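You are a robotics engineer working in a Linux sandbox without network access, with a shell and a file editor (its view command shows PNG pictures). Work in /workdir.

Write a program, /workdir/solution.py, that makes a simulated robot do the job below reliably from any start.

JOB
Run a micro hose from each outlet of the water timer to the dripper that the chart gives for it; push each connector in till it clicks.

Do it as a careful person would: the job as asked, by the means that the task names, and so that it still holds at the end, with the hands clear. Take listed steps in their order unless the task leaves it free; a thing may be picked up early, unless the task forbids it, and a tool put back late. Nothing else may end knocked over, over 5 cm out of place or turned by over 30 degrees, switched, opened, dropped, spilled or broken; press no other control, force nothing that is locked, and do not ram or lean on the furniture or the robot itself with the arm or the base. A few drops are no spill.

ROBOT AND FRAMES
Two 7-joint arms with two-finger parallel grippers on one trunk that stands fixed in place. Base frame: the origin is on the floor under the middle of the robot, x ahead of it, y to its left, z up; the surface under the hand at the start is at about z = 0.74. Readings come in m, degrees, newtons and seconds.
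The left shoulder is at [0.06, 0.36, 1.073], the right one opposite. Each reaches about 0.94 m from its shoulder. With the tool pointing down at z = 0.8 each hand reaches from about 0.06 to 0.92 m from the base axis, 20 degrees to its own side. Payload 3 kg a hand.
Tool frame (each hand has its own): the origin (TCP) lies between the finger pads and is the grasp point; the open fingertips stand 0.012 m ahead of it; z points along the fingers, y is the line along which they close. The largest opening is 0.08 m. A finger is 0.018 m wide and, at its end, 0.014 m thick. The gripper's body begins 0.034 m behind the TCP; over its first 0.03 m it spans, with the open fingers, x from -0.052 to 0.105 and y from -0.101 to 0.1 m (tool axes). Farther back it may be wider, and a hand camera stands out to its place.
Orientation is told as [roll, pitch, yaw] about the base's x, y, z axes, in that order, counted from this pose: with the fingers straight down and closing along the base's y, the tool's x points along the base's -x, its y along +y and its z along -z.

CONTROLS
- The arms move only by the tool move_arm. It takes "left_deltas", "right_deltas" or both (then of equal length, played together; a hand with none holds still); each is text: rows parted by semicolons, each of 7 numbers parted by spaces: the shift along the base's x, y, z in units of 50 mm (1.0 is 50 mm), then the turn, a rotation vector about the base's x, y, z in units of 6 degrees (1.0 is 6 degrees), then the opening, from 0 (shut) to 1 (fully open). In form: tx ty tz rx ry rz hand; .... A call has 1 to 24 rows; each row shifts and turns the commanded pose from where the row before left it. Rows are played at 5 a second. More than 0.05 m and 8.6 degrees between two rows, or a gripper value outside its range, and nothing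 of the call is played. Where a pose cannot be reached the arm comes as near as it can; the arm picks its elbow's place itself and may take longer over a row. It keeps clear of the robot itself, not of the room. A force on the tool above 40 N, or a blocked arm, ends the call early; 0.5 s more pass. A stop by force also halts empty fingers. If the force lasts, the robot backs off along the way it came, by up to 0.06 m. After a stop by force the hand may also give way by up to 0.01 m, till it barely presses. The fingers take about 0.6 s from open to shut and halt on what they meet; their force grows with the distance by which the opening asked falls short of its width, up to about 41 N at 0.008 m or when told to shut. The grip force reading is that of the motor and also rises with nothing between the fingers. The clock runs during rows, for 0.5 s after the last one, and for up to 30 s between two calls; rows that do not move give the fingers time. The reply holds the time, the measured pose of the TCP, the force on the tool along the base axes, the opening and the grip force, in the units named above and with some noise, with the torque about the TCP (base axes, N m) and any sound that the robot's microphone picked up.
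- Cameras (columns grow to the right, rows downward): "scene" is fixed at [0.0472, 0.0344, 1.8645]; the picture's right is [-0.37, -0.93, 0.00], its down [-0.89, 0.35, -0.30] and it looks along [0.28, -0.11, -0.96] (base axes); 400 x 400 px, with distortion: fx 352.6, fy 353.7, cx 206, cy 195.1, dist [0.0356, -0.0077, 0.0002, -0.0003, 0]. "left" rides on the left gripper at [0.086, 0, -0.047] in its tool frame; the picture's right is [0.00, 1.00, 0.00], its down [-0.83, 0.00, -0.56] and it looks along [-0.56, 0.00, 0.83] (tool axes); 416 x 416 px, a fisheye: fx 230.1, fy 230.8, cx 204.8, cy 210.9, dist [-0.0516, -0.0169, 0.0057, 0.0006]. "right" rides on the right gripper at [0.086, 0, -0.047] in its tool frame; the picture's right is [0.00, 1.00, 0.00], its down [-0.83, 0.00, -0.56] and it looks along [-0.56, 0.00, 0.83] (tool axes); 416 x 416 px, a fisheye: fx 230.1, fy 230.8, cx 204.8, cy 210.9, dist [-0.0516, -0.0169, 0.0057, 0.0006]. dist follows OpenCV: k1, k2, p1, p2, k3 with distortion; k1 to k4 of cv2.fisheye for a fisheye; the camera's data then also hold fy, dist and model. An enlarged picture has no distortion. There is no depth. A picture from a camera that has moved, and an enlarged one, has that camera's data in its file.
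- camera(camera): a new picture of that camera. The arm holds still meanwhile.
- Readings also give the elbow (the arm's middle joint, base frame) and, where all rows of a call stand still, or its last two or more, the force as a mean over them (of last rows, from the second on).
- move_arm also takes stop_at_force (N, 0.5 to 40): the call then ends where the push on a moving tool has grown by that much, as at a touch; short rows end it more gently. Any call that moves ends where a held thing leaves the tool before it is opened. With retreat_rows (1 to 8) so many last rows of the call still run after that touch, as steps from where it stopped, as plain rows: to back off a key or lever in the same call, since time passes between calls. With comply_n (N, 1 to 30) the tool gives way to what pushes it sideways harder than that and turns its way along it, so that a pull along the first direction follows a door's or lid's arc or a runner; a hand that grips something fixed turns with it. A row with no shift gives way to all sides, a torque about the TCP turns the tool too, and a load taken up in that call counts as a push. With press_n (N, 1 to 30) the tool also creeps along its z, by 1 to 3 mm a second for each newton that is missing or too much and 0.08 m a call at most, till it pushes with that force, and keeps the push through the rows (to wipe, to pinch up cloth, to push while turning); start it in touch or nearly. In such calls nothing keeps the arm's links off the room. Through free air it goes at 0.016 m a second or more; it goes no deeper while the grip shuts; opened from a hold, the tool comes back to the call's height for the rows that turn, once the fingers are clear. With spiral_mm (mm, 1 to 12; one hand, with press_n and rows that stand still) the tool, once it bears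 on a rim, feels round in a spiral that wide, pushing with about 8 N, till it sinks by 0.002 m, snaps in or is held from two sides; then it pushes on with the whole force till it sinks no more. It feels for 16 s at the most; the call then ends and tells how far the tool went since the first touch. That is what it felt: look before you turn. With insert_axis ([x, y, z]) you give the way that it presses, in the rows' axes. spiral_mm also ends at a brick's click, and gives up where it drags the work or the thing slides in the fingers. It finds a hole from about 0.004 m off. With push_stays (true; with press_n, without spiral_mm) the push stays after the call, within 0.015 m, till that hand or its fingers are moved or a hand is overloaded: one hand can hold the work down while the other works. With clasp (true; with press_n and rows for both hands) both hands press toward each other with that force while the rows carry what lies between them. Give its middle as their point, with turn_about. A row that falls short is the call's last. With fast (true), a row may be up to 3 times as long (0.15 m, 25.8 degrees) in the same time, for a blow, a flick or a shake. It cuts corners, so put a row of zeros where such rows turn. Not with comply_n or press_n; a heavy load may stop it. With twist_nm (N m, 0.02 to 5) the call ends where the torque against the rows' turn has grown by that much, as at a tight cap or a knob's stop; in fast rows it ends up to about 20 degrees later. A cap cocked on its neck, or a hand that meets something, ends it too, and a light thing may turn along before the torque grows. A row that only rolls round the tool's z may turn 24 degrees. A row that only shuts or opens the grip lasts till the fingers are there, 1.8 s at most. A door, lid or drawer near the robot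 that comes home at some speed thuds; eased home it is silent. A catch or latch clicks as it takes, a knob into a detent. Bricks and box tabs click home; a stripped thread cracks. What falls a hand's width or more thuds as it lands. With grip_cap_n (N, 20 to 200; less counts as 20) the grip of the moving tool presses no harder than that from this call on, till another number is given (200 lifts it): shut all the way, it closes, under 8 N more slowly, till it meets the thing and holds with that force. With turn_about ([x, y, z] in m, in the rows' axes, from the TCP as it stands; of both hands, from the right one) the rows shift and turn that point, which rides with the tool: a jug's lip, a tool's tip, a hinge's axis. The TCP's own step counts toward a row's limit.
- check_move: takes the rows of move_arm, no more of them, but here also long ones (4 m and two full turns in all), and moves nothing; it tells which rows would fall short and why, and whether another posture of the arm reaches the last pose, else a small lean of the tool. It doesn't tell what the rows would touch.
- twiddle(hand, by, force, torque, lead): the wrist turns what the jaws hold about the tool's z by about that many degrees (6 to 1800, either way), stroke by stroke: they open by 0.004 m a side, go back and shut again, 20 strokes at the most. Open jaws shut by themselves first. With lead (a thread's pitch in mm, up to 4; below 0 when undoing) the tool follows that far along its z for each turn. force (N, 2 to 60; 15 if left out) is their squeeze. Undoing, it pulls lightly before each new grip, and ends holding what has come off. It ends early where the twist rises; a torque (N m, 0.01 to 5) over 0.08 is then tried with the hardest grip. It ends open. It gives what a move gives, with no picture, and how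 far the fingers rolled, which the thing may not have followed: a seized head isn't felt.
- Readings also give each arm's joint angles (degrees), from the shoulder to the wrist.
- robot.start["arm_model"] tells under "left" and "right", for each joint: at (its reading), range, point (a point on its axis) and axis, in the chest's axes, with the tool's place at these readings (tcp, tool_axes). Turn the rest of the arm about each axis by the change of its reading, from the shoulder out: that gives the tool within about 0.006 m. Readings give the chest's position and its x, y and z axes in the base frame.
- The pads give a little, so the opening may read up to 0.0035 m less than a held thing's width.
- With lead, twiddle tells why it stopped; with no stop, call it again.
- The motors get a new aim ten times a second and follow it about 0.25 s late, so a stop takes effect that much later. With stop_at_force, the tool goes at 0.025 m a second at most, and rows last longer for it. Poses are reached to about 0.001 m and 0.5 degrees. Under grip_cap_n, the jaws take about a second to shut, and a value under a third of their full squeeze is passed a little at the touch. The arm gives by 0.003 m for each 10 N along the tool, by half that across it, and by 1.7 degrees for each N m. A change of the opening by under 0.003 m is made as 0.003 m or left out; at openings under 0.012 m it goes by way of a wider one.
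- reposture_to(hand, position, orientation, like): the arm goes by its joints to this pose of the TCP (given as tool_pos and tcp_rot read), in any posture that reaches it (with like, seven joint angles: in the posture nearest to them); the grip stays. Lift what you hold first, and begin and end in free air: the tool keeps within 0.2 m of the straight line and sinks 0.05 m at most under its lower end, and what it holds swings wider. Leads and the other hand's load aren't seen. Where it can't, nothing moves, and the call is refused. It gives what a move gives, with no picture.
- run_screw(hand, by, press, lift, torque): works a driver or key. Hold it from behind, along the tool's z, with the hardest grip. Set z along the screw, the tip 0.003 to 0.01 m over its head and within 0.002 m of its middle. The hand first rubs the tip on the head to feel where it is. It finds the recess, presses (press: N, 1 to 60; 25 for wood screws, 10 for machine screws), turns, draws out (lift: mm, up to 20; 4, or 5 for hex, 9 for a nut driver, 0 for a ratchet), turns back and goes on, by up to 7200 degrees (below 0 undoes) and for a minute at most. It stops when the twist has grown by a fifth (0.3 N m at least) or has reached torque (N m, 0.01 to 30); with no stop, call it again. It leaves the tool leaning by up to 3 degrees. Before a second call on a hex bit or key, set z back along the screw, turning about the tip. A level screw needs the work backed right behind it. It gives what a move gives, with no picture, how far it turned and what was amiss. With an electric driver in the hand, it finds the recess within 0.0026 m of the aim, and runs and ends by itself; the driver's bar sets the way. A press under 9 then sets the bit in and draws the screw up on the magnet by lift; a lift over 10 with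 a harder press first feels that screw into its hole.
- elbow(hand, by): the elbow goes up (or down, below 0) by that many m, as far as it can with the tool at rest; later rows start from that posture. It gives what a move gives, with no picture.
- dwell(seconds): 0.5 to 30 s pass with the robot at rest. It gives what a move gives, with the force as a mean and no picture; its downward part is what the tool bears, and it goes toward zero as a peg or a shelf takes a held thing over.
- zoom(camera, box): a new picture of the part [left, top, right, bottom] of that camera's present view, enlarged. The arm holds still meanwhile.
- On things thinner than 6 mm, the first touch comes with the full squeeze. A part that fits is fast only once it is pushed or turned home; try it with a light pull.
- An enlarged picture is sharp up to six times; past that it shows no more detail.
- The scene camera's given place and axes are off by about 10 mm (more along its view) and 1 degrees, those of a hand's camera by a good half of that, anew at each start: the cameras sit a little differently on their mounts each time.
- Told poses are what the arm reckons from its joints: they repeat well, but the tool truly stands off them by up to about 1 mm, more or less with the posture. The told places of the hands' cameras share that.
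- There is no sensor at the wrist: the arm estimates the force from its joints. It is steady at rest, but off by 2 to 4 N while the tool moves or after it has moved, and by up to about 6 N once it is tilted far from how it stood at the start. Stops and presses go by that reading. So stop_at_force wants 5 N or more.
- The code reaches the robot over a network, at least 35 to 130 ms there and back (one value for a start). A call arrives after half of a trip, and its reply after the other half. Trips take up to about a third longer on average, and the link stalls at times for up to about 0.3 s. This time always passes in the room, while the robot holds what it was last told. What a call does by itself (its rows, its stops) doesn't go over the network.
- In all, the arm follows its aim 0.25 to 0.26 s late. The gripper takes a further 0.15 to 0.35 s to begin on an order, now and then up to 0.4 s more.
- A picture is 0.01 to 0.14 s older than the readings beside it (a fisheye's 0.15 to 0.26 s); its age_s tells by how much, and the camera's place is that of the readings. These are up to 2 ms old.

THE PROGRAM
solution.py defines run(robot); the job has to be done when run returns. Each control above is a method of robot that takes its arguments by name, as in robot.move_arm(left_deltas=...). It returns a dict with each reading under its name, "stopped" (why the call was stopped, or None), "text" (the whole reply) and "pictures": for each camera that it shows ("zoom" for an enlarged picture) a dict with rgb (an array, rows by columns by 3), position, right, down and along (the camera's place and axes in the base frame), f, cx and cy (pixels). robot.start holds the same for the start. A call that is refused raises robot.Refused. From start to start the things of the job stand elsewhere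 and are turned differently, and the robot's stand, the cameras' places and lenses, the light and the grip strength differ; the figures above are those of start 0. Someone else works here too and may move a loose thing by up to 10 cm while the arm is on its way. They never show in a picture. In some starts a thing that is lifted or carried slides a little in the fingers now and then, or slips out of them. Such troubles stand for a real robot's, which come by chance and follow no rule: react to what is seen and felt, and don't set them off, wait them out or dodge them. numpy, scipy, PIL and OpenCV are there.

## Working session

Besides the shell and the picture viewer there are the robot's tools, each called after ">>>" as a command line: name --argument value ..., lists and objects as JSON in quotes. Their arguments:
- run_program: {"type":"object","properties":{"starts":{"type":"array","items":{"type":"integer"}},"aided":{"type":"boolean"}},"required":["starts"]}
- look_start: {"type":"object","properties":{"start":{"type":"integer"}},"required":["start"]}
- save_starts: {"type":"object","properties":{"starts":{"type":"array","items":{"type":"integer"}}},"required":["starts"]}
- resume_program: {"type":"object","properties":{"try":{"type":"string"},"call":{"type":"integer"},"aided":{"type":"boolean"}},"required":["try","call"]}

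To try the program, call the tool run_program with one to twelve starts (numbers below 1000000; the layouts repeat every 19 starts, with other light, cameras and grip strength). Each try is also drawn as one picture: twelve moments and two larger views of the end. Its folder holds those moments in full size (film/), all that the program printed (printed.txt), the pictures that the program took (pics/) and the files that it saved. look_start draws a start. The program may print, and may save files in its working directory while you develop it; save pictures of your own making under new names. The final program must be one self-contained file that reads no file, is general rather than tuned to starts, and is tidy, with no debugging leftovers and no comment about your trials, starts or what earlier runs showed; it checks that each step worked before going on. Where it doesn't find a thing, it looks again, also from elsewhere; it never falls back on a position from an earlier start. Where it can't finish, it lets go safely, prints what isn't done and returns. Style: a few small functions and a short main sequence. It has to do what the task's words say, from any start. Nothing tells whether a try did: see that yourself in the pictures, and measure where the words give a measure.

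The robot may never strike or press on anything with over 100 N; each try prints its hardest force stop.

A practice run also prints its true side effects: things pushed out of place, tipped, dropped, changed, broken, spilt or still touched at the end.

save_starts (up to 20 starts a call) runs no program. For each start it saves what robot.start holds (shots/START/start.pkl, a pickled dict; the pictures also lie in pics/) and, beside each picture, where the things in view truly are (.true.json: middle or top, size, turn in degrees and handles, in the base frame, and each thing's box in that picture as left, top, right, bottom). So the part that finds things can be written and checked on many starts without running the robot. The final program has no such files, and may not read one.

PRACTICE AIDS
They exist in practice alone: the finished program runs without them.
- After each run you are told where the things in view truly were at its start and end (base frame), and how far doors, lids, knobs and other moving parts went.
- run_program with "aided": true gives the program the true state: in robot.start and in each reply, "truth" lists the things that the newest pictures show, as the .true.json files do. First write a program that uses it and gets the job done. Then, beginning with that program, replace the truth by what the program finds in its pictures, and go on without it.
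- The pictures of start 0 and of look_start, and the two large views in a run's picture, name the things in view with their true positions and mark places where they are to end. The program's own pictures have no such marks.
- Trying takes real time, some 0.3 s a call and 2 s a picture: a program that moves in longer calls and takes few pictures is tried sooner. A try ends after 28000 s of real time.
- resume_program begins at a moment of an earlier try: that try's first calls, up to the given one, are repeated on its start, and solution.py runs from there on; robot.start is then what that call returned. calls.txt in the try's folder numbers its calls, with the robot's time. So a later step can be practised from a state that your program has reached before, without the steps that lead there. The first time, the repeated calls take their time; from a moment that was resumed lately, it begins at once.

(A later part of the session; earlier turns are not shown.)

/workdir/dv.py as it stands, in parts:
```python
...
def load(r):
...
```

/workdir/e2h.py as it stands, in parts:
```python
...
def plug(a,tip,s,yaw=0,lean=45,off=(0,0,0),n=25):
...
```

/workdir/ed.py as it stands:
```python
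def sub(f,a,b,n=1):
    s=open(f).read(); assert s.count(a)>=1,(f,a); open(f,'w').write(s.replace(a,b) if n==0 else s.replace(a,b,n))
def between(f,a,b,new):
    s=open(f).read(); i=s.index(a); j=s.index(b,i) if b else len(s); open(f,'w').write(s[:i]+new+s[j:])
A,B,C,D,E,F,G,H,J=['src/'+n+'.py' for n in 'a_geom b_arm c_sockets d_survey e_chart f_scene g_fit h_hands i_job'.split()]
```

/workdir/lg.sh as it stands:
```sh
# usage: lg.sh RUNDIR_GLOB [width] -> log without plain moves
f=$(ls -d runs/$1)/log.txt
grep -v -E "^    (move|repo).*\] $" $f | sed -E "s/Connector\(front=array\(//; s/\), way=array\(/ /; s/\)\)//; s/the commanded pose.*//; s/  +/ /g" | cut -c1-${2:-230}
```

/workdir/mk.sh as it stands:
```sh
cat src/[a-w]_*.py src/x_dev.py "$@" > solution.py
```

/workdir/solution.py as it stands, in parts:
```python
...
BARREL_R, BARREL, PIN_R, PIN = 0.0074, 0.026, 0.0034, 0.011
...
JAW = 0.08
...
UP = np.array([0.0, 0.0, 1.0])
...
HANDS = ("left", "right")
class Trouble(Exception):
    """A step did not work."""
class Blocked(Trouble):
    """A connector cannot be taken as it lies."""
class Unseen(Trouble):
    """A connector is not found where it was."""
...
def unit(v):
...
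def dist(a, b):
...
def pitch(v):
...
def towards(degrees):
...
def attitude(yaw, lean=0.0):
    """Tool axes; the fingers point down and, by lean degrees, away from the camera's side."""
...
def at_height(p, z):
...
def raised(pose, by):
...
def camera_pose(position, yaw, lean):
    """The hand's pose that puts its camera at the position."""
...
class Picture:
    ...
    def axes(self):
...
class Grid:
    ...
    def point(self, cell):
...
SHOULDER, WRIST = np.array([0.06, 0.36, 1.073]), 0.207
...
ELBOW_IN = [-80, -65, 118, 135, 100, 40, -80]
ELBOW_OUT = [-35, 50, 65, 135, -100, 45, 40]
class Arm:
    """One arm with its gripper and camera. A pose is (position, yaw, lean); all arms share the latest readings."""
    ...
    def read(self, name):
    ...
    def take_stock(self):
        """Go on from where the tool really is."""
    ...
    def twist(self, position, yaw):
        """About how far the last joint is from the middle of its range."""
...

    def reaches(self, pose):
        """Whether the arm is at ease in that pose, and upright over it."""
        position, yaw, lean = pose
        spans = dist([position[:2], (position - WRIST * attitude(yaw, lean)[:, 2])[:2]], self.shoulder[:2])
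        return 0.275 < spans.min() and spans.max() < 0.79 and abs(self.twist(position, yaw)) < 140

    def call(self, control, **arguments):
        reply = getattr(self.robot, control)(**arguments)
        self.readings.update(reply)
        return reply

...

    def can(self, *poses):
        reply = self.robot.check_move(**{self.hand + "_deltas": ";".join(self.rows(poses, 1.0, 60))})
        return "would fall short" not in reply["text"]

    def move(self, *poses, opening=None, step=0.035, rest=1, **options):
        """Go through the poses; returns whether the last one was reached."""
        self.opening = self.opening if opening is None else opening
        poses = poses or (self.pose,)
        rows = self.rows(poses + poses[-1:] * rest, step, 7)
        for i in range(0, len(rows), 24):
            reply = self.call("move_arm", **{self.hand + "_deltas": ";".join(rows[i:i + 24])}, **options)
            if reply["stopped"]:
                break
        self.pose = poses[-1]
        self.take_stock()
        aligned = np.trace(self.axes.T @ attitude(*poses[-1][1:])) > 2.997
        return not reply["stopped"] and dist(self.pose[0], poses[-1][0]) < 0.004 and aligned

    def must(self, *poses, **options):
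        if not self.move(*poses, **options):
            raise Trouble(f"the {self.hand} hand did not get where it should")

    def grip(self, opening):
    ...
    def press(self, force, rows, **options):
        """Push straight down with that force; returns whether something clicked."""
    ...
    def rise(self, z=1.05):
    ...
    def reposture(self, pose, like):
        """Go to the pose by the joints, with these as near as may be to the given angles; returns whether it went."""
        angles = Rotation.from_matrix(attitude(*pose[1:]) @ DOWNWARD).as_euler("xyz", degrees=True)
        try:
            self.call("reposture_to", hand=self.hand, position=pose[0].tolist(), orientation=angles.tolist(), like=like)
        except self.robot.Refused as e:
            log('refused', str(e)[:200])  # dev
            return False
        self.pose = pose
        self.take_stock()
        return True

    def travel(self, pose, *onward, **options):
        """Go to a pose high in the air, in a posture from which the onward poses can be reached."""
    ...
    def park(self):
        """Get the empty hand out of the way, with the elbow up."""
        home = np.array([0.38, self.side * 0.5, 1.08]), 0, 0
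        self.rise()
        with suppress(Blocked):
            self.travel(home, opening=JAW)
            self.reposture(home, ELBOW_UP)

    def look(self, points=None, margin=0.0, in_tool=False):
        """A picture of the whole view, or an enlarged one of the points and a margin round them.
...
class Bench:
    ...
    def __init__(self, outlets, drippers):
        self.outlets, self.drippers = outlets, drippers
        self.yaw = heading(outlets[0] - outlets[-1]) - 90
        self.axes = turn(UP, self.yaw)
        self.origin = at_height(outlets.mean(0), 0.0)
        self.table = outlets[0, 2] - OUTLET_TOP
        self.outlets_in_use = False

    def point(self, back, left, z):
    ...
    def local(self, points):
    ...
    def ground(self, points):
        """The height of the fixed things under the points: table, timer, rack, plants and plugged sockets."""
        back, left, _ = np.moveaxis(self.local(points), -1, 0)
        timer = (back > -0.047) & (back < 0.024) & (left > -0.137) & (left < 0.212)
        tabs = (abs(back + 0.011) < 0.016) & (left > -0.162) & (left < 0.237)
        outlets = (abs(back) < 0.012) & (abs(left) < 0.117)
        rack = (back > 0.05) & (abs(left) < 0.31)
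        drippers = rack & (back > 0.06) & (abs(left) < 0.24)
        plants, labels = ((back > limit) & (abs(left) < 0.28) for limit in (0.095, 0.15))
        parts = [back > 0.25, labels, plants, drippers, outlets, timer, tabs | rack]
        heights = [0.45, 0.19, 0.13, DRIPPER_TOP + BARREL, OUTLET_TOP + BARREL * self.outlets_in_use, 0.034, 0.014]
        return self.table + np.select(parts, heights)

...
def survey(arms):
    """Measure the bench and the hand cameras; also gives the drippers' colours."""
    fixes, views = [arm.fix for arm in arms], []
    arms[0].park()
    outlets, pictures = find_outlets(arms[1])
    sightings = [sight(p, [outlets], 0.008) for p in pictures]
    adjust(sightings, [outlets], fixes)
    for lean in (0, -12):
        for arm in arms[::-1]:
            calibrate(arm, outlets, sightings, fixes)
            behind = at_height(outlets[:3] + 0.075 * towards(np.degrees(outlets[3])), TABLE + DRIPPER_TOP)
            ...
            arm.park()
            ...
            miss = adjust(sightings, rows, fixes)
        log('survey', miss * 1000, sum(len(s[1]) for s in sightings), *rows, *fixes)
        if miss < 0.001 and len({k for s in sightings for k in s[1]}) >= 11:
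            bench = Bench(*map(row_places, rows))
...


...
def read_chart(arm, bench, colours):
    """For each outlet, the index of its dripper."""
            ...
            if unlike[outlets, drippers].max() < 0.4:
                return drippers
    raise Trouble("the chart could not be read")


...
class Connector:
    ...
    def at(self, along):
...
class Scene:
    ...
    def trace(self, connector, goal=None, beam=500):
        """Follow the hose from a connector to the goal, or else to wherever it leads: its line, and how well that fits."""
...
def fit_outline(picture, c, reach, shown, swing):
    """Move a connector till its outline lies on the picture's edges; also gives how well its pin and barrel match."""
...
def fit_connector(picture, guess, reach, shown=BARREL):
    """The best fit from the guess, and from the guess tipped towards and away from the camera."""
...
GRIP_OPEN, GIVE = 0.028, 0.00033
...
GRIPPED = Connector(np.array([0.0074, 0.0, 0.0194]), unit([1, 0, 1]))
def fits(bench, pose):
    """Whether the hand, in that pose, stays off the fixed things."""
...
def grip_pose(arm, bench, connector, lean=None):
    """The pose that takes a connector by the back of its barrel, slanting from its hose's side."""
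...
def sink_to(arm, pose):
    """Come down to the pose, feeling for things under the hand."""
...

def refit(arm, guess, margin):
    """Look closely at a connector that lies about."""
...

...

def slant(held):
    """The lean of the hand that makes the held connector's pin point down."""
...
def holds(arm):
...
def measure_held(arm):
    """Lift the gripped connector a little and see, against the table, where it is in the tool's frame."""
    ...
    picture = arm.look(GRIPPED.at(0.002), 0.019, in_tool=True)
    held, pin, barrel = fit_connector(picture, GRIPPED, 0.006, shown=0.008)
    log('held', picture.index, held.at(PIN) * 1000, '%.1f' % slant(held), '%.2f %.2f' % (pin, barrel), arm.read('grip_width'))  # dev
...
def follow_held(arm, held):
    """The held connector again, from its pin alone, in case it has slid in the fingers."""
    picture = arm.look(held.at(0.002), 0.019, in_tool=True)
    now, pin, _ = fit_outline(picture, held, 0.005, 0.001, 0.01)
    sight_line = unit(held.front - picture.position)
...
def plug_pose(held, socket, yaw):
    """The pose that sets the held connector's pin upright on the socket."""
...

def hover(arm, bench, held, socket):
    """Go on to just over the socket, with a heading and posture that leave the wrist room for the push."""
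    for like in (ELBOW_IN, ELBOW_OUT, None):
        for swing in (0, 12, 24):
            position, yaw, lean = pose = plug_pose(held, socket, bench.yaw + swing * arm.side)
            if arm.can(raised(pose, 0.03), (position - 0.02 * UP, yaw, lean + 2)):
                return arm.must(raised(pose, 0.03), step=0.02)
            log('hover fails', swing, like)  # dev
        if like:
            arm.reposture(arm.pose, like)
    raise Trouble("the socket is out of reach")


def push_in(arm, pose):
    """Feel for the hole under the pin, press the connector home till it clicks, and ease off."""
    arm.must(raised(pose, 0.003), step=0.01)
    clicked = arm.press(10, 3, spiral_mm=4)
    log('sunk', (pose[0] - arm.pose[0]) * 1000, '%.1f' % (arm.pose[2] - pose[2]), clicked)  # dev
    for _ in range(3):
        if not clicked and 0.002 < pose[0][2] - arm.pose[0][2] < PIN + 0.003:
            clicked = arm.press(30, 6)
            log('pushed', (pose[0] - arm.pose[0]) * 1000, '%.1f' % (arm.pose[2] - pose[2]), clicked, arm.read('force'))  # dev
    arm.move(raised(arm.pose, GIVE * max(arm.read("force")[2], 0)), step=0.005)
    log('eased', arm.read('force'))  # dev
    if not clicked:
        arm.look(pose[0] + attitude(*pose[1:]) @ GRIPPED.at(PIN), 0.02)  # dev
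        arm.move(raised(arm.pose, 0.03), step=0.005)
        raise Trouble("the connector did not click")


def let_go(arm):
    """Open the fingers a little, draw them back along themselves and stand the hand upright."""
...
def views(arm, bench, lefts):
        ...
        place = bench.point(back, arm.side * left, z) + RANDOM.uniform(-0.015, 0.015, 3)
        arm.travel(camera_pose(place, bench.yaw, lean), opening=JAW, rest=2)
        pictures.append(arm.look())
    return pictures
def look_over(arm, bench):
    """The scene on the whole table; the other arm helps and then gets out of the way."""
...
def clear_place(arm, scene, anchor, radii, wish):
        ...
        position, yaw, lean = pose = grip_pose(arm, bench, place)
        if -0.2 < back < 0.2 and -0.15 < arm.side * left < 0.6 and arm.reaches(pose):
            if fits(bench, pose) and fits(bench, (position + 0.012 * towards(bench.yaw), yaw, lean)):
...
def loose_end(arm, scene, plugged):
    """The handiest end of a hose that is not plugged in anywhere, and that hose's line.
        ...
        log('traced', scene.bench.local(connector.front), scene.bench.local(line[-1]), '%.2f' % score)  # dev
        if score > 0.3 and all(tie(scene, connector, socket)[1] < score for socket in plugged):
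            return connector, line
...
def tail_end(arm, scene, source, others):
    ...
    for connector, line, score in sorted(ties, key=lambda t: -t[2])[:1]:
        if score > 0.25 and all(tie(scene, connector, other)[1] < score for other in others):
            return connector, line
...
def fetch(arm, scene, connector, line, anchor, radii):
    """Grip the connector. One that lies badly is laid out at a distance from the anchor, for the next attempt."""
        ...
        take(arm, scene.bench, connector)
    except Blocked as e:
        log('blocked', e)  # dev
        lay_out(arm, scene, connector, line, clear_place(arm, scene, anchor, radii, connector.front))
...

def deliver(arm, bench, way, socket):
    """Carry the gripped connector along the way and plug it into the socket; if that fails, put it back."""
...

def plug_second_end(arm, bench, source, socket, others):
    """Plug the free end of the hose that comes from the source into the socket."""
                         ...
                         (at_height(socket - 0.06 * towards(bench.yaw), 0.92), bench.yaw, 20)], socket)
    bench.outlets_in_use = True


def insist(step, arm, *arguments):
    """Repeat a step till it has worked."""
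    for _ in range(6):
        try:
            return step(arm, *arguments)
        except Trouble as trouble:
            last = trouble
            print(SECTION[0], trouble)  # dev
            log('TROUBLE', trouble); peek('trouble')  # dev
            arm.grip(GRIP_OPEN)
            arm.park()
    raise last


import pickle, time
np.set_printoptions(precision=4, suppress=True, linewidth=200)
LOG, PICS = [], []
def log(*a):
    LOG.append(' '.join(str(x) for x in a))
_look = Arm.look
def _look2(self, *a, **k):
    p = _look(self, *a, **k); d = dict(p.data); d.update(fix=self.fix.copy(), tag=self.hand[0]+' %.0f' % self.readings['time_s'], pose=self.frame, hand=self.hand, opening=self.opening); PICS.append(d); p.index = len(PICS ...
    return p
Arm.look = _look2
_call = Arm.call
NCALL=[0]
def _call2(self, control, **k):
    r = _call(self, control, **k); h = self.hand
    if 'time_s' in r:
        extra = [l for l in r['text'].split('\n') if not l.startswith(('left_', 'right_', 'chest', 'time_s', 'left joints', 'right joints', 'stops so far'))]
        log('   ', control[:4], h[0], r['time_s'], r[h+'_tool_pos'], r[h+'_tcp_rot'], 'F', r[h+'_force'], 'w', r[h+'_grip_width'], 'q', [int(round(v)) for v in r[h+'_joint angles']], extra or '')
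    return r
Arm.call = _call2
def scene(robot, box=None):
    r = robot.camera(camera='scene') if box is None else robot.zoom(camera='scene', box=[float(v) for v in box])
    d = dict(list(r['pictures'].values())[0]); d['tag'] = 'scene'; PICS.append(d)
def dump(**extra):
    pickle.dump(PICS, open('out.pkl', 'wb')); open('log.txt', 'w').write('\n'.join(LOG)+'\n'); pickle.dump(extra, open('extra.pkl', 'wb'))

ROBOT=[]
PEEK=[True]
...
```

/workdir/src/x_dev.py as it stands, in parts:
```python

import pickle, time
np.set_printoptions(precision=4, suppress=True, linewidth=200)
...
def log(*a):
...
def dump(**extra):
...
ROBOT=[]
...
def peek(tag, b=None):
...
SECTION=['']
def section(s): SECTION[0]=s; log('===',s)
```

```bash
cd /workdir; cat kin.py; cat kin2.py | head -50
```

```text
exec(open('dv.py').read())
M=pickle.load(open(sorted(glob.glob('shots/*/start.pkl'))[0],'rb'))['arm_model']
CH=np.array([0,0,1.0727])
def fk(h,q):
    m=M[h]; R=np.eye(3); t=np.zeros(3); pts=[]
    for a,p,ax,qq in zip(m['at'],np.array(m['point']),m['axis'],q):
        pts.append(R@p+t+CH)
        r=turn(ax,qq-a); t=t+R@(p-r@p); R=R@r
    return R@np.array(m['tcp'])+t+CH, R@np.array(m['tool_axes']).T, pts
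def ik(h,pose,like,w=1e-3):
    lo,hi=np.array(M[h]['range']).T; A=attitude(*pose[1:])
    def e(q):
        p,R,_=fk(h,q); return np.concatenate([(p-pose[0])*1000,Rotation.from_matrix(R@A.T).as_rotvec(degrees=True)*5,(q-like)*w])
    r=least_squares(e,np.clip(like,lo+1,hi-1),bounds=(lo,hi)); q=r.x
    return q,np.linalg.norm(r.fun[:6]),np.minimum(q-lo,hi-q).min()
if __name__=='__main__':
    print(fk('left',[-88,-59,132,117,29,-6,41])[0])
    for name,z,dn,us in(('drip',0.82,0.063,(0.225,0.045)),('outl',0.805,-0.009,(0.105,-0.105))):
      for xc in (0.418,0.52,0.668):
        for y in (us[0]-0.05,us[1]-0.2,0.3,0.42):
            if name=='outl' and y>0.35: continue
            pose=(np.array([xc+dn,y,z]),0,46); out=[]
            for like in ([20,20,10,130,0,0,30],[90,50,-60,130,0,0,70],[-60,-40,100,130,0,0,30],[-20,40,50,130,-110,40,100]):
                q,err,mar=ik('left',pose,np.array(like,float),0.02); out.append('%s e%.0f m%.0f z%.2f'%(' '.join('%4d'%v for v in q),err,mar,fk('left',q)[2][3][2]))
            print(name,'%.2f %5.2f'%(xc,y),' | '.join(out))
exec(open('kin.py').read().split('if __name__')[0])
import json
def fkj(h,q):
    m=M[h]; R=np.eye(3); t=np.zeros(3); pts=[]; axs=[]
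    for a,p,ax,qq in zip(m['at'],np.array(m['point']),np.array(m['axis']),q):
        pts.append(R@p+t+CH); axs.append(R@ax)
        r=cv2.Rodrigues(ax/np.linalg.norm(ax)*np.radians(qq-a))[0]; t=t+R@(p-r@p); R=R@r
    P=R@np.array(m['tcp'])+t+CH; axs=np.array(axs)
    return P,R@np.array(m['tool_axes']).T,np.vstack([np.cross(axs,P-np.array(pts)).T,0.2*axs.T]),np.array(pts)
LO,HI=np.array(M['left']['range']).T
def track(h,q,pose,n=8):
    A=attitude(*pose[1:]); q=np.array(q,float)
    for it in range(n):
        P,R,J,_=fkj(h,q); e=np.concatenate([pose[0]-P,0.2*cv2.Rodrigues(A@R.T)[0][:,0]])
        if np.linalg.norm(e)<3e-4 and it: break
        w=np.ones(7)
        for _ in range(3):
            Jw=J*w; Ji=Jw.T@np.linalg.inv(Jw@Jw.T+1e-4*np.eye(6))
            push=np.radians(np.maximum(LO+15-q,0)-np.maximum(q-HI+15,0))*0.15
            d=np.degrees(Ji@e+(np.eye(7)-Ji@Jw)@push)*w; d*=min(1,15/np.abs(d).max())
            bad=((q+d<LO)|(q+d>HI))&(w>0)
            if not bad.any(): break
            w[bad]=0
        q=np.clip(q+d,LO,HI)
    P,R,J,_=fkj(h,q); e=np.concatenate([pose[0]-P,0.2*cv2.Rodrigues(A@R.T)[0][:,0]])
    return q,np.linalg.norm(e)
def follow(h,q,poses):
    worst=0; marg=99; before=np.hstack(poses[0])
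    for pose in map(np.hstack,poses[1:]):
        n=int(max(1,np.ceil(dist(pose[:3],before[:3])/0.03),np.ceil(dist(pose[3:],before[3:])/7)))
        for b in np.linspace(before,pose,n+1)[1:]:
            q,e=track(h,q,(b[:3],b[3],b[4])); worst=max(worst,e); marg=min(marg,np.minimum(q-LO,HI-q).min())
            if worst>0.004: return q,worst,-1
        before=pose
    return q,worst,marg
def ends(s):
    t=json.load(open(f'shots/{s}/pics/000_scene.true.json'))['things']; out=[]
    for i,x in enumerate(t):
        if x['name']=='micro hose':
            for c in t[i+1:i+3]:
                if c['name']=='hose connector':
                    w=towards(c['yaw']+90); p=np.array(c['centre'])
                    if w@(p-np.array(x['centre']))<0: w=-w
                    out.append(Connector(p+0.0075*w,w))
    return out
if __name__=='__main__':
    for s in range(19):
        print(s,' '.join('(%.2f %.2f %4.0f)'%(*c.front[:2],heading(c.way)) for c in sorted(ends(s),key=lambda c:-c.front[1])))
```

```bash
cd /workdir; rm -rf src_old3; cp -r src src_old3; cat > /tmp/e.py <<'EOF'
exec(open('ed.py').read())
# ---- arms
between(B,'    def reaches(self, pose):','    def call(', '''    def span(self, position, yaw, lean):
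        """The level way from the shoulder to the wrist in that pose."""
        return at_height(position - WRIST * attitude(yaw, lean)[:, 2] - self.shoulder, 0)

    def reaches(self, pose):
        """Whether the arm is at ease in that pose, and nearly upright over it."""
        position, yaw, lean = pose
        spans = dist([self.span(*pose), self.span(position, yaw, max(lean, -15))], 0)
        return 0.265 < spans.min() and spans.max() < 0.79 and abs(self.twist(position, yaw)) < 140

    def within_reach(self, pose):
        """That pose, shifted towards or away from the shoulder as far as need be."""
        span = self.span(*pose)
        return pose[0] + unit(span) * np.clip(dist(span, 0), 0.3, 0.74) - span, pose[1], pose[2]

''')
between(B,'    def can(self','    def must(', '''    def can(self, *poses):
        reply = self.robot.check_move(**{self.hand + "_deltas": ";".join(self.rows(poses, 1.0, 60))})
        if "would fall short" in reply["text"]: log('cannot', self.hand, [np.hstack(p).round(2).tolist() for p in poses], reply["text"][:420].replace('\\n', ' '))  # dev
        return "would fall short" not in reply["text"]

    def move(self, *poses, opening=None, step=0.035, rest=1, **options):
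        """Go through the poses; returns whether the last one was reached."""
        self.opening = self.opening if opening is None else opening
        for pose in poses or [self.pose]:
            rows, stopped = self.rows([pose] * (1 + rest), step, 7), None
            while rows and not stopped:
                stopped = self.call("move_arm", **{self.hand + "_deltas": ";".join(rows[:24])}, **options)["stopped"]
                rows = rows[24:]
            self.pose = pose
            self.take_stock()
            if stopped:
                return False
        return dist(self.pose[0], pose[0]) < 0.004 and np.trace(self.axes.T @ attitude(*pose[1:])) > 2.997

''')
sub(B,'np.array([0.38, self.side * 0.5, 1.08]), 0, 0','np.array([0.32, self.side * 0.66, 1.1]), 0, 0')
# ---- hands
between(H,'def refit(','def slant(','''def refit(pictures, guess):
    """A connector that lies about, from close pictures of it."""
    connector, pin, barrel = fit_connector(pictures, guess, 0.009)
    log('refit', pictures[0].index, connector, '%.2f %.2f' % (pin, barrel), 'moved', (connector.front - guess.front) * 1000)  # dev
    if pin + barrel < 0.8:
        raise Unseen("the connector is not as it was seen")
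    return connector


def take(arm, bench, connector):
    """Grip a connector, looking at it again on the way down."""
    position, yaw, lean = pose = grip_pose(arm, bench, connector)
    overhead = position + 0.11 * UP, yaw, -15
    arm.rise()
    arm.travel((at_height(position, 1.05), yaw, -15), overhead, raised(pose, 0.06), pose, opening=GRIP_OPEN)
    arm.must(overhead)
    above = arm.look(connector.at(-0.007), 0.04)
    connector = refit([above], connector)
    arm.must(raised(grip_pose(arm, bench, connector, lean), 0.04), step=0.015)
    connector = refit([arm.look(connector.at(-0.007), 0.032), above], connector)
    _, _, lean = pose = grip_pose(arm, bench, connector)
    if not fits(bench, pose) or pitch(connector.way) > 8:
        raise Blocked("the connector lies badly")
    sink_to(arm, pose)
    position = grip_pose(arm, bench, refit([arm.look(connector.at(-0.007), 0.028)], connector), lean)[0]
    if dist(position, arm.pose[0]) > 0.002:
        arm.move((position, *arm.pose[1:]), step=0.008, stop_at_force=10)
    arm.grip(0)


''')
sub(H,'fit_connector(picture, GRIPPED','fit_connector([picture], GRIPPED')
sub(H,'fit_outline(picture, held','fit_outline([picture], held')
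between(H,'def hover(','def let_go(','''def hover(arm, bench, held, socket):
    """Go on to just over the socket; leaning too far first leaves the wrist room for the push."""
    for like in (ELBOW_IN, ELBOW_OUT, None):
        for spare, swing in product((7, 2), (0, 12, 24)):
            position, yaw, lean = pose = plug_pose(held, socket, bench.yaw + swing * arm.side)
            way = (position + 0.04 * UP, yaw, lean + spare), raised(pose, 0.03)
            if arm.can(*way, (position - 0.02 * UP, yaw, lean + 2)):
                return arm.must(*way, step=0.02)
        if like:
            arm.reposture(arm.pose, like)
    raise Trouble("the socket is out of reach")


def push_in(arm, pose):
    """Feel for the hole under the pin, press the connector home and ease off; returns whether it clicked."""
    arm.must(raised(pose, 0.003), step=0.01)
    clicked = arm.press(10, 3, spiral_mm=4)
    log('sunk', (pose[0] - arm.pose[0]) * 1000, '%.1f' % (arm.pose[2] - pose[2]), clicked)  # dev
    for _ in range(3):
        if not clicked and 0.002 < pose[0][2] - arm.pose[0][2] < PIN + 0.003:
            clicked = arm.press(30, 6)
            log('pushed', (pose[0] - arm.pose[0]) * 1000, '%.1f' % (arm.pose[2] - pose[2]), clicked, arm.read('force'))  # dev
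    arm.move(raised(arm.pose, GIVE * max(arm.read("force")[2], 0)), step=0.005)
    log('eased', arm.read('force'))  # dev
    if not clicked:
        arm.look(pose[0] + attitude(*pose[1:]) @ GRIPPED.at(PIN), 0.02)  # dev
        arm.must(raised(arm.pose, 0.03), step=0.005)
    return clicked


''')
sub(H,'''        arm.travel(camera_pose(place, bench.yaw, lean), opening=JAW, rest=2)
''','''        with suppress(Blocked):
            arm.travel(arm.within_reach(camera_pose(place, bench.yaw, lean)), opening=JAW, rest=2)
''')
sub(H,'-0.2 < back < 0.2 and','-0.2 < back < 0.1 and')
# ---- job
sub(J,'if score > 0.3 and','if score > 0.45 and')
sub(J,'if score > 0.25 and','if score > 0.45 and')
between(J,'def deliver(','def plug_second_end(','''def plug(arm, bench, held, socket):
    """Plug the held connector into the socket."""
    for _ in range(3):
        hover(arm, bench, held, socket)
        held = follow_held(arm, held)
        if push_in(arm, plug_pose(held, socket, arm.pose[1])):
            return let_go(arm)
    raise Trouble("the connector did not click")


def deliver(arm, bench, way, socket):
    """Carry the gripped connector along the way and plug it into the socket; if that fails, put it back."""
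    home = arm.pose
    try:
        held = measure_held(arm)
        arm.must(*way, step=0.025)
        plug(arm, bench, held, socket)
    except Trouble:
        if holds(arm):
            arm.rise(0.95)
            arm.move((at_height(home[0], 0.95), *home[1:]), raised(home, 0.025), step=0.025)
            arm.move(raised(home, 0.003), step=0.008, stop_at_force=10)
        raise
    peek('plugged')  # dev


def plug_first_end(arm, bench, socket, plugged):
    """Let a loose hose hang from the hand, trail its far end onto the table beside the timer and plug the held end in."""
    scene = look_over(arm, bench)
    connector, line = loose_end(arm, scene, plugged)
    fetch(arm, scene, connector, line, line[-1], [0.37, 0.41, 0.45, 0.5])
    position, yaw, _ = arm.pose
    back, left, _ = bench.local(position)
    trail = towards(bench.yaw + arm.side * (155 - 270 * abs(bench.local(socket)[1])))
    out = bench.yaw + 30 * arm.side
    over = socket + 0.27 * trail - 0.05 * towards(out)
    deliver(arm, bench, [(at_height(position, 0.95), yaw, -30), (bench.point(max(back, -0.14), left, 1.15), yaw, 0),
                         (at_height(over, 1.15), out, 0), (at_height(over, 1.06), out, 0),
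                         (at_height(socket + 0.06 * trail, 0.93), bench.yaw, 20)], socket)


''')
between(J,'def insist(',None,'''def insist(step, arm, *arguments):
    """Repeat a step till it has worked, and get the arm out of the way; returns whether it worked."""
    for _ in range(10):
        try:
            step(arm, *arguments)
            return True
        except Trouble as trouble:
            print(SECTION[0], end=' ')  # dev
            print(f"{arm.hand} hand: {trouble}")
            log('TROUBLE', trouble); peek('trouble')  # dev
            arm.grip(GRIP_OPEN)
        finally:
            arm.park()
    return False


def connect(arms, bench, chart):
    """Plug a hose into each dripper, then its other end into its outlet; returns the outlets left open."""
    waiting = []
    for k in (0, 5, 1, 4, 2, 3):
        section('D%d' % k)  # dev
        if insist(plug_first_end, arms[k > 2], bench, bench.drippers[k], bench.drippers[waiting]):
            waiting.append(k)
    for k in [k for k in (2, 3, 1, 4, 0, 5) if k in waiting]:
        section('O%d' % k)  # dev
        others = bench.drippers[[other for other in waiting if other != k]]
        if insist(plug_second_end, arms[k > 2], bench, bench.drippers[k], bench.outlets[chart.index(k)], others):
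            waiting.remove(k)
            bench.done.append(chart.index(k))
    return [outlet + 1 for outlet in range(6) if outlet not in bench.done]


def run(robot):
    readings = dict(robot.start)
    left, right = arms = [Arm(robot, hand, readings) for hand in HANDS]
    left.other, right.other = right, left
    try:
        bench, colours = survey(arms)
        X.update(S=np.vstack([bench.outlets, bench.drippers]), fix={'left': left.fix, 'right': right.fix})  # dev
        chart = read_chart(left, bench, colours)
        log('chart', chart)  # dev
        left.park()
        open_outlets = connect(arms, bench, chart)
        section('end'); peek('end'); look_over(left, bench); left.park()  # dev
        print(f"Not done: no hose runs from outlets {open_outlets}." if open_outlets else "All six hoses are plugged in.")
    except Trouble as trouble:
        print(f"Not done, no hose is plugged in: {trouble}.")
        for arm in arms:
            arm.park()
''')
sub(J,'    bench.outlets_in_use = True\n','')
sub(C,'self.outlets_in_use = False','self.done = []')
sub(C,'BARREL * self.outlets_in_use','BARREL * bool(self.done)')
sub(E,'return drippers\n','return list(drippers)\n')
sub(D,"*rows, *fixes)\n        if miss","*rows, *fixes)  # dev\n        if miss")
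sub(B,'Refused as e:\n            log(\'refused\', str(e)[:200])  # dev','Refused:\n            log(\'refused\', sys.exc_info()[1])  # dev')
sub(J,"except Blocked as e:\n        log('blocked', e)  # dev","except Blocked:\n        log('blocked', sys.exc_info()[1])  # dev")
sub('src/x_dev.py','import pickle, time','import pickle, time, sys')
open('e7.py','w').write('''X = {}
_run = run
def run(robot):
    ROBOT.append(robot)
    try: _run(robot)
    finally: dump(**X)
''')
EOF
python /tmp/e.py && sh mk.sh e7.py && python -c "import solution" && python -m pyflakes solution.py 2>&1 | head; python - <<'EOF'
import json,glob,numpy as np
for s in range(19):
    t=json.load(open(f'/workdir/shots/{s}/pics/000_scene.true.json'))['things']
    print(s,[(x['name'][:14],np.round(x['centre'][:2],2).tolist()) for x in t if 'hose' not in x['name'] and 'centre' in x and 'pot' not in x['name'] and 'drip' not in x['name']][:4])
EOF
```

```text
python3.13: No module named pyflakes
0 []
1 []
2 []
3 []
4 []
5 []
6 []
7 []
8 []
9 []
10 []
11 []
12 []
13 []
14 []
15 []
16 []
17 []
18 []
```

>>> run_program --starts '[21,35,30,24,23,20]'

```text
start 21: the program ran to its end; ended at 2524 s after 1682 calls; force stops 0; side effects: none; picture: runs/023_start21/film.png
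truly, at the start (base frame, m): micro hose middle [0.248, 0.149, 0.744]; hose connector middle [0.247, 0.336, 0.747], turned 180.0 degrees; hose connector middle [0.248, -0.037, 0.747], turned 180.0 degrees; micro hose middle [0.243, -0.416, 0.746]; hose connector middle [0.296, -0.242, 0.748], turned -122.0 degrees; hose connector middle [0.237, -0.601, 0.747], turned -171.0 degrees; micro hose middle [0.288, 0.09, 0.744]; hose connector middle [0.275, 0.276, 0.747], turned -177.0 degrees; hose connector middle [0.3, -0.096, 0.747], turned -177.0 degrees; micro hose middle [0.248, -0.291, 0.744]; hose connector middle [0.214, -0.107, 0.747], turned -179.0 degrees; hose connector middle [0.278, -0.477, 0.747], turned 177.0 degrees; micro hose middle [0.377, 0.126, 0.744]; hose connector middle [0.415, 0.308, 0.747], turned 168.0 degrees; hose connector middle [0.34, -0.057, 0.747], turned 168.0 degrees; micro hose middle [0.357, -0.355, 0.744]
truly, at the end (base frame, m): micro hose middle [0.475, -0.293, 0.887]; hose connector middle [0.419, -0.213, 0.792], turned 1.0 degrees; hose connector middle [0.49, -0.375, 0.808], turned -179.0 degrees; micro hose middle [0.474, -0.096, 0.887]; hose connector middle [0.49, -0.015, 0.808], turned 1.0 degrees; hose connector middle [0.418, -0.171, 0.792], turned -179.0 degrees; micro hose middle [0.46, -0.058, 0.893]; hose connector middle [0.49, -0.105, 0.808], turned 92.0 degrees; hose connector middle [0.418, -0.045, 0.792], turned 166.0 degrees; micro hose middle [0.443, 0.005, 0.886]; hose connector middle [0.49, 0.075, 0.808], turned 60.0 degrees; hose connector middle [0.418, -0.087, 0.792], turned 122.0 degrees; micro hose middle [0.481, -0.253, 0.882]; hose connector middle [0.418, -0.255, 0.792], turned 3.0 degrees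; hose connector middle [0.49, -0.195, 0.808], turned 120.0 degrees; micro hose middle [0.444, -0.4, 0.822]
D0 left hand: the connector did not click
D1 left hand: a place is out of the left arm's reach
D1 left hand: a place is out of the left arm's reach
D2 left hand: the left hand did not get where it should
D3 right hand: there is no room to take the connector
D3 right hand: the connector did not click
O2 left hand: there is no room to take the connector
O4 right hand: there is no room to take the connector
O4 right hand: the right hand did not get where it should
O4 right hand: the right hand did not get where it should
O4 right hand: the right hand did not get where it should
O4 right hand: the right hand did not get where it should
O4 right hand: the right hand did not get where it should
O4 right hand: the right hand did not get where it should
O4 right hand: the right hand did not get where it should
O4 right hand: the right hand did not get where it should
O4 right hand: the right hand did not get where it should
O0 left hand: there is no room to take the connector
O5 right hand: there is no room to take the connector
Not done: no hose runs from outlets [3].

start 35: the program ran to its end; ended at 1602 s after 1051 calls; force stops 0; side effects: none; picture: runs/023_start35/film.png
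truly, at the start (base frame, m): micro hose middle [0.275, 0.078, 0.744]; hose connector middle [0.258, 0.264, 0.747], turned -175.0 degrees; hose connector middle [0.291, -0.107, 0.747], turned -175.0 degrees; micro hose middle [0.265, -0.44, 0.744]; hose connector middle [0.259, -0.254, 0.747], turned -179.0 degrees; hose connector middle [0.27, -0.627, 0.747], turned -179.0 degrees; micro hose middle [0.368, 0.095, 0.744]; hose connector middle [0.401, 0.278, 0.747], turned 172.0 degrees; hose connector middle [0.336, -0.089, 0.747], turned 171.0 degrees; micro hose middle [0.311, -0.441, 0.746]; hose connector middle [0.338, -0.257, 0.747], turned -90.0 degrees; hose connector middle [0.31, -0.625, 0.747], turned -171.0 degrees; micro hose middle [0.378, 0.021, 0.745]; hose connector middle [0.361, 0.206, 0.748], turned -135.0 degrees; hose connector middle [0.388, -0.165, 0.747], turned 180.0 degrees; micro hose middle [0.324, -0.382, 0.744]
truly, at the end (base frame, m): micro hose middle [0.522, -0.34, 0.887]; hose connector middle [0.468, -0.263, 0.792], turned 4.0 degrees; hose connector middle [0.54, -0.425, 0.808], turned -179.0 degrees; micro hose middle [0.515, -0.308, 0.883]; hose connector middle [0.468, -0.305, 0.792], turned -92.0 degrees; hose connector middle [0.54, -0.245, 0.808], turned -179.0 degrees; micro hose middle [0.523, -0.148, 0.887]; hose connector middle [0.54, -0.065, 0.808], turned 2.0 degrees; hose connector middle [0.468, -0.221, 0.792], turned -179.0 degrees; micro hose middle [0.518, -0.258, 0.888]; hose connector middle [0.468, -0.179, 0.792], turned -24.0 degrees; hose connector middle [0.54, -0.335, 0.808], turned -179.0 degrees; micro hose middle [0.504, -0.095, 0.885]; hose connector middle [0.54, -0.155, 0.808], turned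 3.0 degrees; hose connector middle [0.468, -0.095, 0.792], turned -156.0 degrees; micro hose middle [0.517, -0.059, 0.888]
D3 right hand: there is no room to take the connector
D3 right hand: there is no room to take the connector
D3 right hand: the right hand did not get where it should
O3 right hand: there is no room to take the connector
O4 right hand: there is no room to take the connector
O4 right hand: the connector has slid in the fingers
O5 right hand: there is no room to take the connector
All six hoses are plugged in.

start 30: the program ran to its end; ended at 1841 s after 1279 calls; force stops 0; side effects: none; picture: runs/023_start30/film.png
truly, at the start (base frame, m): micro hose middle [0.493, 0.163, 0.746]; hose connector middle [0.459, 0.342, 0.747], turned -67.0 degrees; hose connector middle [0.5, -0.022, 0.747], turned -174.0 degrees; micro hose middle [0.506, -0.344, 0.744]; hose connector middle [0.48, -0.161, 0.747], turned -176.0 degrees; hose connector middle [0.538, -0.527, 0.747], turned -170.0 degrees; micro hose middle [0.494, 0.202, 0.746]; hose connector middle [0.519, 0.387, 0.747], turned 178.0 degrees; hose connector middle [0.454, 0.02, 0.747], turned -138.0 degrees; micro hose middle [0.569, -0.244, 0.746]; hose connector middle [0.497, -0.074, 0.747], turned -164.0 degrees; hose connector middle [0.683, -0.384, 0.748], turned -39.0 degrees; micro hose middle [0.579, 0.235, 0.744]; hose connector middle [0.601, 0.42, 0.747], turned 173.0 degrees; hose connector middle [0.558, 0.049, 0.747], turned 173.0 degrees; micro hose middle [0.603, -0.294, 0.744]
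truly, at the end (base frame, m): micro hose middle [0.71, 0.098, 0.889]; hose connector middle [0.74, 0.175, 0.808], turned 0.0 degrees; hose connector middle [0.668, 0.013, 0.792], turned -178.0 degrees; micro hose middle [0.708, -0.192, 0.889]; hose connector middle [0.668, -0.113, 0.792], turned 1.0 degrees; hose connector middle [0.74, -0.275, 0.808], turned -180.0 degrees; micro hose middle [0.731, 0.185, 0.842]; hose connector middle [0.74, 0.085, 0.808], turned 1.0 degrees; hose connector middle [0.674, 0.315, 0.751], turned -161.0 degrees; micro hose middle [0.72, -0.124, 0.89]; hose connector middle [0.668, -0.155, 0.792], turned -30.0 degrees; hose connector middle [0.74, -0.095, 0.808], turned -180.0 degrees; micro hose middle [0.712, 0.052, 0.885]; hose connector middle [0.74, -0.005, 0.808], turned 2.0 degrees; hose connector middle [0.668, 0.055, 0.792], turned -179.0 degrees; micro hose middle [0.714, -0.107, 0.89]
D2 left hand: the left hand did not get where it should
D3 right hand: there is no room to take the connector
O2 left hand: the left hand did not get where it should
O3 right hand: there is no room to take the connector
O1 left hand: the free end of a hose is not in view
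O1 left hand: the free end of a hose is not in view
O1 left hand: the free end of a hose is not in view
O1 left hand: the free end of a hose is not in view
O1 left hand: the free end of a hose is not in view
O1 left hand: the free end of a hose is not in view
O1 left hand: the free end of a hose is not in view
O1 left hand: the free end of a hose is not in view
O1 left hand: the free end of a hose is not in view
O1 left hand: the free end of a hose is not in view
O0 left hand: there is no room to take the connector
O0 left hand: there is no room to take the connector
O5 right hand: the connector lies badly
Not done: no hose runs from outlets [4].

start 24: the program ran to its end; ended at 1879 s after 1369 calls; force stops 0; side effects: none; picture: runs/023_start24/film.png
truly, at the start (base frame, m): micro hose middle [0.244, 0.146, 0.744]; hose connector middle [0.237, 0.332, 0.747], turned -178.0 degrees; hose connector middle [0.252, -0.041, 0.747], turned -178.0 degrees; micro hose middle [0.272, -0.343, 0.744]; hose connector middle [0.239, -0.16, 0.747], turned -170.0 degrees; hose connector middle [0.306, -0.527, 0.747], turned -170.0 degrees; micro hose middle [0.261, 0.225, 0.744]; hose connector middle [0.259, 0.411, 0.747], turned 180.0 degrees; hose connector middle [0.263, 0.038, 0.747], turned 180.0 degrees; micro hose middle [0.337, -0.347, 0.744]; hose connector middle [0.29, -0.166, 0.747], turned -166.0 degrees; hose connector middle [0.384, -0.527, 0.747], turned -166.0 degrees; micro hose middle [0.363, 0.203, 0.744]; hose connector middle [0.384, 0.388, 0.747], turned 173.0 degrees; hose connector middle [0.343, 0.018, 0.747], turned 173.0 degrees; micro hose middle [0.393, -0.315, 0.744]
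truly, at the end (base frame, m): micro hose middle [0.42, 0.096, 0.802]; hose connector middle [0.408, 0.242, 0.749], turned -28.0 degrees; hose connector middle [0.49, 0.085, 0.808], turned 117.0 degrees; micro hose middle [0.47, 0.091, 0.888]; hose connector middle [0.49, 0.175, 0.808], turned 1.0 degrees; hose connector middle [0.418, 0.013, 0.792], turned -178.0 degrees; micro hose middle [0.456, -0.192, 0.89]; hose connector middle [0.418, -0.113, 0.792], turned 26.0 degrees; hose connector middle [0.49, -0.275, 0.808], turned -179.0 degrees; micro hose middle [0.47, -0.108, 0.888]; hose connector middle [0.418, -0.029, 0.792], turned -29.0 degrees; hose connector middle [0.49, -0.185, 0.808], turned -180.0 degrees; micro hose middle [0.46, 0.055, 0.885]; hose connector middle [0.49, -0.005, 0.808], turned 2.0 degrees; hose connector middle [0.418, 0.055, 0.792], turned -174.0 degrees; micro hose middle [0.45, -0.15, 0.886]
D5 right hand: something lies under the hand
D5 right hand: the connector has slid in the fingers
D5 right hand: the right hand did not get where it should
D3 right hand: something lies under the hand
D3 right hand: something lies under the hand
O1 left hand: a hose lies out of reach
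O1 left hand: a hose lies out of reach
O1 left hand: a hose lies out of reach
O1 left hand: a hose lies out of reach
O1 left hand: a hose lies out of reach
O1 left hand: a hose lies out of reach
O1 left hand: a hose lies out of reach
O1 left hand: a hose lies out of reach
O1 left hand: a hose lies out of reach
O1 left hand: a hose lies out of reach
O0 left hand: there is no room to take the connector
O5 right hand: there is no room to take the connector
O5 right hand: the right hand did not get where it should
Not done: no hose runs from outlets [4].

start 23: the program ran to its end; ended at 1518 s after 995 calls; force stops 0; side effects: none; picture: runs/023_start23/film.png
truly, at the start (base frame, m): micro hose middle [0.409, 0.111, 0.744]; hose connector middle [0.41, 0.298, 0.747], turned 179.0 degrees; hose connector middle [0.409, -0.075, 0.747], turned 179.0 degrees; micro hose middle [0.43, -0.362, 0.744]; hose connector middle [0.408, -0.177, 0.747], turned -174.0 degrees; hose connector middle [0.452, -0.548, 0.747], turned -174.0 degrees; micro hose middle [0.486, 0.156, 0.744]; hose connector middle [0.484, 0.343, 0.747], turned -180.0 degrees; hose connector middle [0.489, -0.03, 0.747], turned -180.0 degrees; micro hose middle [0.528, -0.347, 0.744]; hose connector middle [0.483, -0.166, 0.747], turned -167.0 degrees; hose connector middle [0.573, -0.528, 0.747], turned -167.0 degrees; micro hose middle [0.556, 0.096, 0.744]; hose connector middle [0.581, 0.281, 0.747], turned 172.0 degrees; hose connector middle [0.531, -0.089, 0.747], turned 172.0 degrees; micro hose middle [0.482, -0.238, 0.744]
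truly, at the end (base frame, m): micro hose middle [0.661, 0.041, 0.89]; hose connector middle [0.69, 0.125, 0.808], turned 1.0 degrees; hose connector middle [0.619, -0.037, 0.792], turned -178.0 degrees; micro hose middle [0.654, -0.241, 0.89]; hose connector middle [0.618, -0.163, 0.792], turned 1.0 degrees; hose connector middle [0.69, -0.325, 0.809], turned -179.0 degrees; micro hose middle [0.671, -0.046, 0.887]; hose connector middle [0.69, 0.035, 0.808], turned 4.0 degrees; hose connector middle [0.618, -0.122, 0.792], turned -179.0 degrees; micro hose middle [0.666, -0.158, 0.888]; hose connector middle [0.618, -0.079, 0.792], turned -1.0 degrees; hose connector middle [0.69, -0.235, 0.808], turned 180.0 degrees; micro hose middle [0.652, -0.001, 0.887]; hose connector middle [0.69, -0.055, 0.808], turned 0.0 degrees; hose connector middle [0.618, 0.005, 0.792], turned -149.0 degrees; micro hose middle [0.646, -0.196, 0.886]
O3 right hand: there is no room to take the connector
O1 left hand: the left hand did not get where it should
O0 left hand: there is no room to take the connector
O5 right hand: there is no room to take the connector
O5 right hand: the right hand did not get where it should
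O5 right hand: there is no room to take the connector
All six hoses are plugged in.

start 20: the program ran to its end; ended at 1394 s after 978 calls; force stops 0; side effects: none; picture: runs/023_start20/film.png
truly, at the start (base frame, m): micro hose middle [0.36, 0.148, 0.746]; hose connector middle [0.413, 0.326, 0.747], turned 165.0 degrees; hose connector middle [0.311, -0.031, 0.747], turned -158.0 degrees; micro hose middle [0.288, -0.373, 0.746]; hose connector middle [0.305, -0.189, 0.748], turned -98.0 degrees; hose connector middle [0.275, -0.559, 0.747], turned 177.0 degrees; micro hose middle [0.347, 0.085, 0.747]; hose connector middle [0.366, 0.269, 0.747], turned 176.0 degrees; hose connector middle [0.283, -0.081, 0.749], turned -116.0 degrees; micro hose middle [0.308, -0.347, 0.744]; hose connector middle [0.263, -0.167, 0.747], turned -165.0 degrees; hose connector middle [0.348, -0.529, 0.747], turned -165.0 degrees; micro hose middle [0.345, 0.012, 0.748]; hose connector middle [0.274, 0.174, 0.748], turned -32.0 degrees; hose connector middle [0.344, -0.169, 0.747], turned 166.0 degrees; micro hose middle [0.416, -0.424, 0.744]
truly, at the end (base frame, m): micro hose middle [0.515, -0.21, 0.889]; hose connector middle [0.468, -0.129, 0.792], turned -31.0 degrees; hose connector middle [0.54, -0.285, 0.808], turned -180.0 degrees; micro hose middle [0.52, -0.094, 0.887]; hose connector middle [0.54, -0.015, 0.808], turned 1.0 degrees; hose connector middle [0.467, -0.171, 0.792], turned -120.0 degrees; micro hose middle [0.509, -0.292, 0.89]; hose connector middle [0.469, -0.213, 0.792], turned 3.0 degrees; hose connector middle [0.54, -0.375, 0.808], turned -178.0 degrees; micro hose middle [0.509, -0.01, 0.89]; hose connector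 middle [0.54, 0.075, 0.808], turned 2.0 degrees; hose connector middle [0.468, -0.087, 0.792], turned 178.0 degrees; micro hose middle [0.501, -0.052, 0.888]; hose connector middle [0.54, -0.105, 0.808], turned 0.0 degrees; hose connector middle [0.468, -0.045, 0.792], turned -153.0 degrees; micro hose middle [0.496, -0.249, 0.885]
D4 right hand: the connector lies badly
O3 right hand: there is no room to take the connector
O1 left hand: there is no room to take the connector
O4 right hand: there is no room to take the connector
O0 left hand: there is no room to take the connector
O5 right hand: there is no room to take the connector
All six hoses are plugged in.
```

```bash
cd /workdir; cat > sec.sh <<'EOF'
# usage: sec.sh RUN SECTION [width] -> one section of the log without plain moves
sh lg.sh $1 ${3:-230} | awk -v s="$2" '/^===/{p=($2==s)} p'
EOF
sh sec.sh 023_start21 O4 520 | head -24
```

```text
=== O4
scene [205, 206, 207, 208, 209, 210]
ties [-0.0065 -0.3827 0.7532] 0.88
blocked there is no room to take the connector
lay_out [-0.0065 -0.3827 0.7532] [ 0.0327 -0.3598 0.7635] 27.18241025989143 -> [-0.065 -0.2989 0.7695] 50.0
TROUBLE there is no room to take the connector
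peek 211 trouble
scene [212, 213, 214, 215, 216, 217]
ties [-0.0901 -0.3351 0.7535] 0.90
blocked there is no room to take the connector
lay_out [-0.0901 -0.3351 0.7535] [-0.0449 -0.3267 0.7582] 11.261704274208782 -> [-0.0864 -0.2783 0.7695] 41.999999999999964
 move r 1641.9 [0.332, -0.4277, 0.8291] [0.3, -0.2, 41.9] F [3.0, -0.5, 0.4] w 0.0042 q [39, -14, -68, 174, -48, 17, -25] ["right hand out of reach, approached as far as the arm can: row 1 (row 1: the arm would meet the robot's body; short by 0.015 m and 0.0 degrees)"]
TROUBLE the right hand did not get where it should
peek 218 trouble
scene [219, 220, 221, 222, 223, 224]
ties [-0.1166 -0.3144 0.7502] 0.87
refit 225 [ 0.3046, -0.4626, 0.7476] [-0.9469, -0.0668, -0.3145] 0.80 0.91 moved [ 2.8136 1.6187 -2.6587]
refit 226 [ 0.3044, -0.4626, 0.7477] [-0.9427, -0.0664, -0.3269] 0.81 0.86 moved [-0.1124 -0.0134 0.17 ]
refit 227 [ 0.3059, -0.4629, 0.7463] [-0.9602, -0.0727, -0.2698] 0.93 0.32 moved [ 1.4155 -0.3615 -1.4589]
held 228 [16.1222 1.1674 25.6321] 50.5 0.95 0.62 0.0134
slid 229 [ 0.2047 -0.6189 -4.7731] 0.81 0.0134
 move r 1703.2 [0.41, -0.1293, 0.8241] [-0.3, -47.2, 0.2] F [1.4, 1.5, 1.5] w 0.0134 q [-62, -56, 118, 165, -2, -33, 79] ['right hand out of reach, approached as far as the arm can: row 3 (row 3: joint 6 at its end (1 is at the shoulder); short by 0.009 m and 0.0 degrees)']
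TROUBLE the right hand did not get where it should
peek 230 trouble
```

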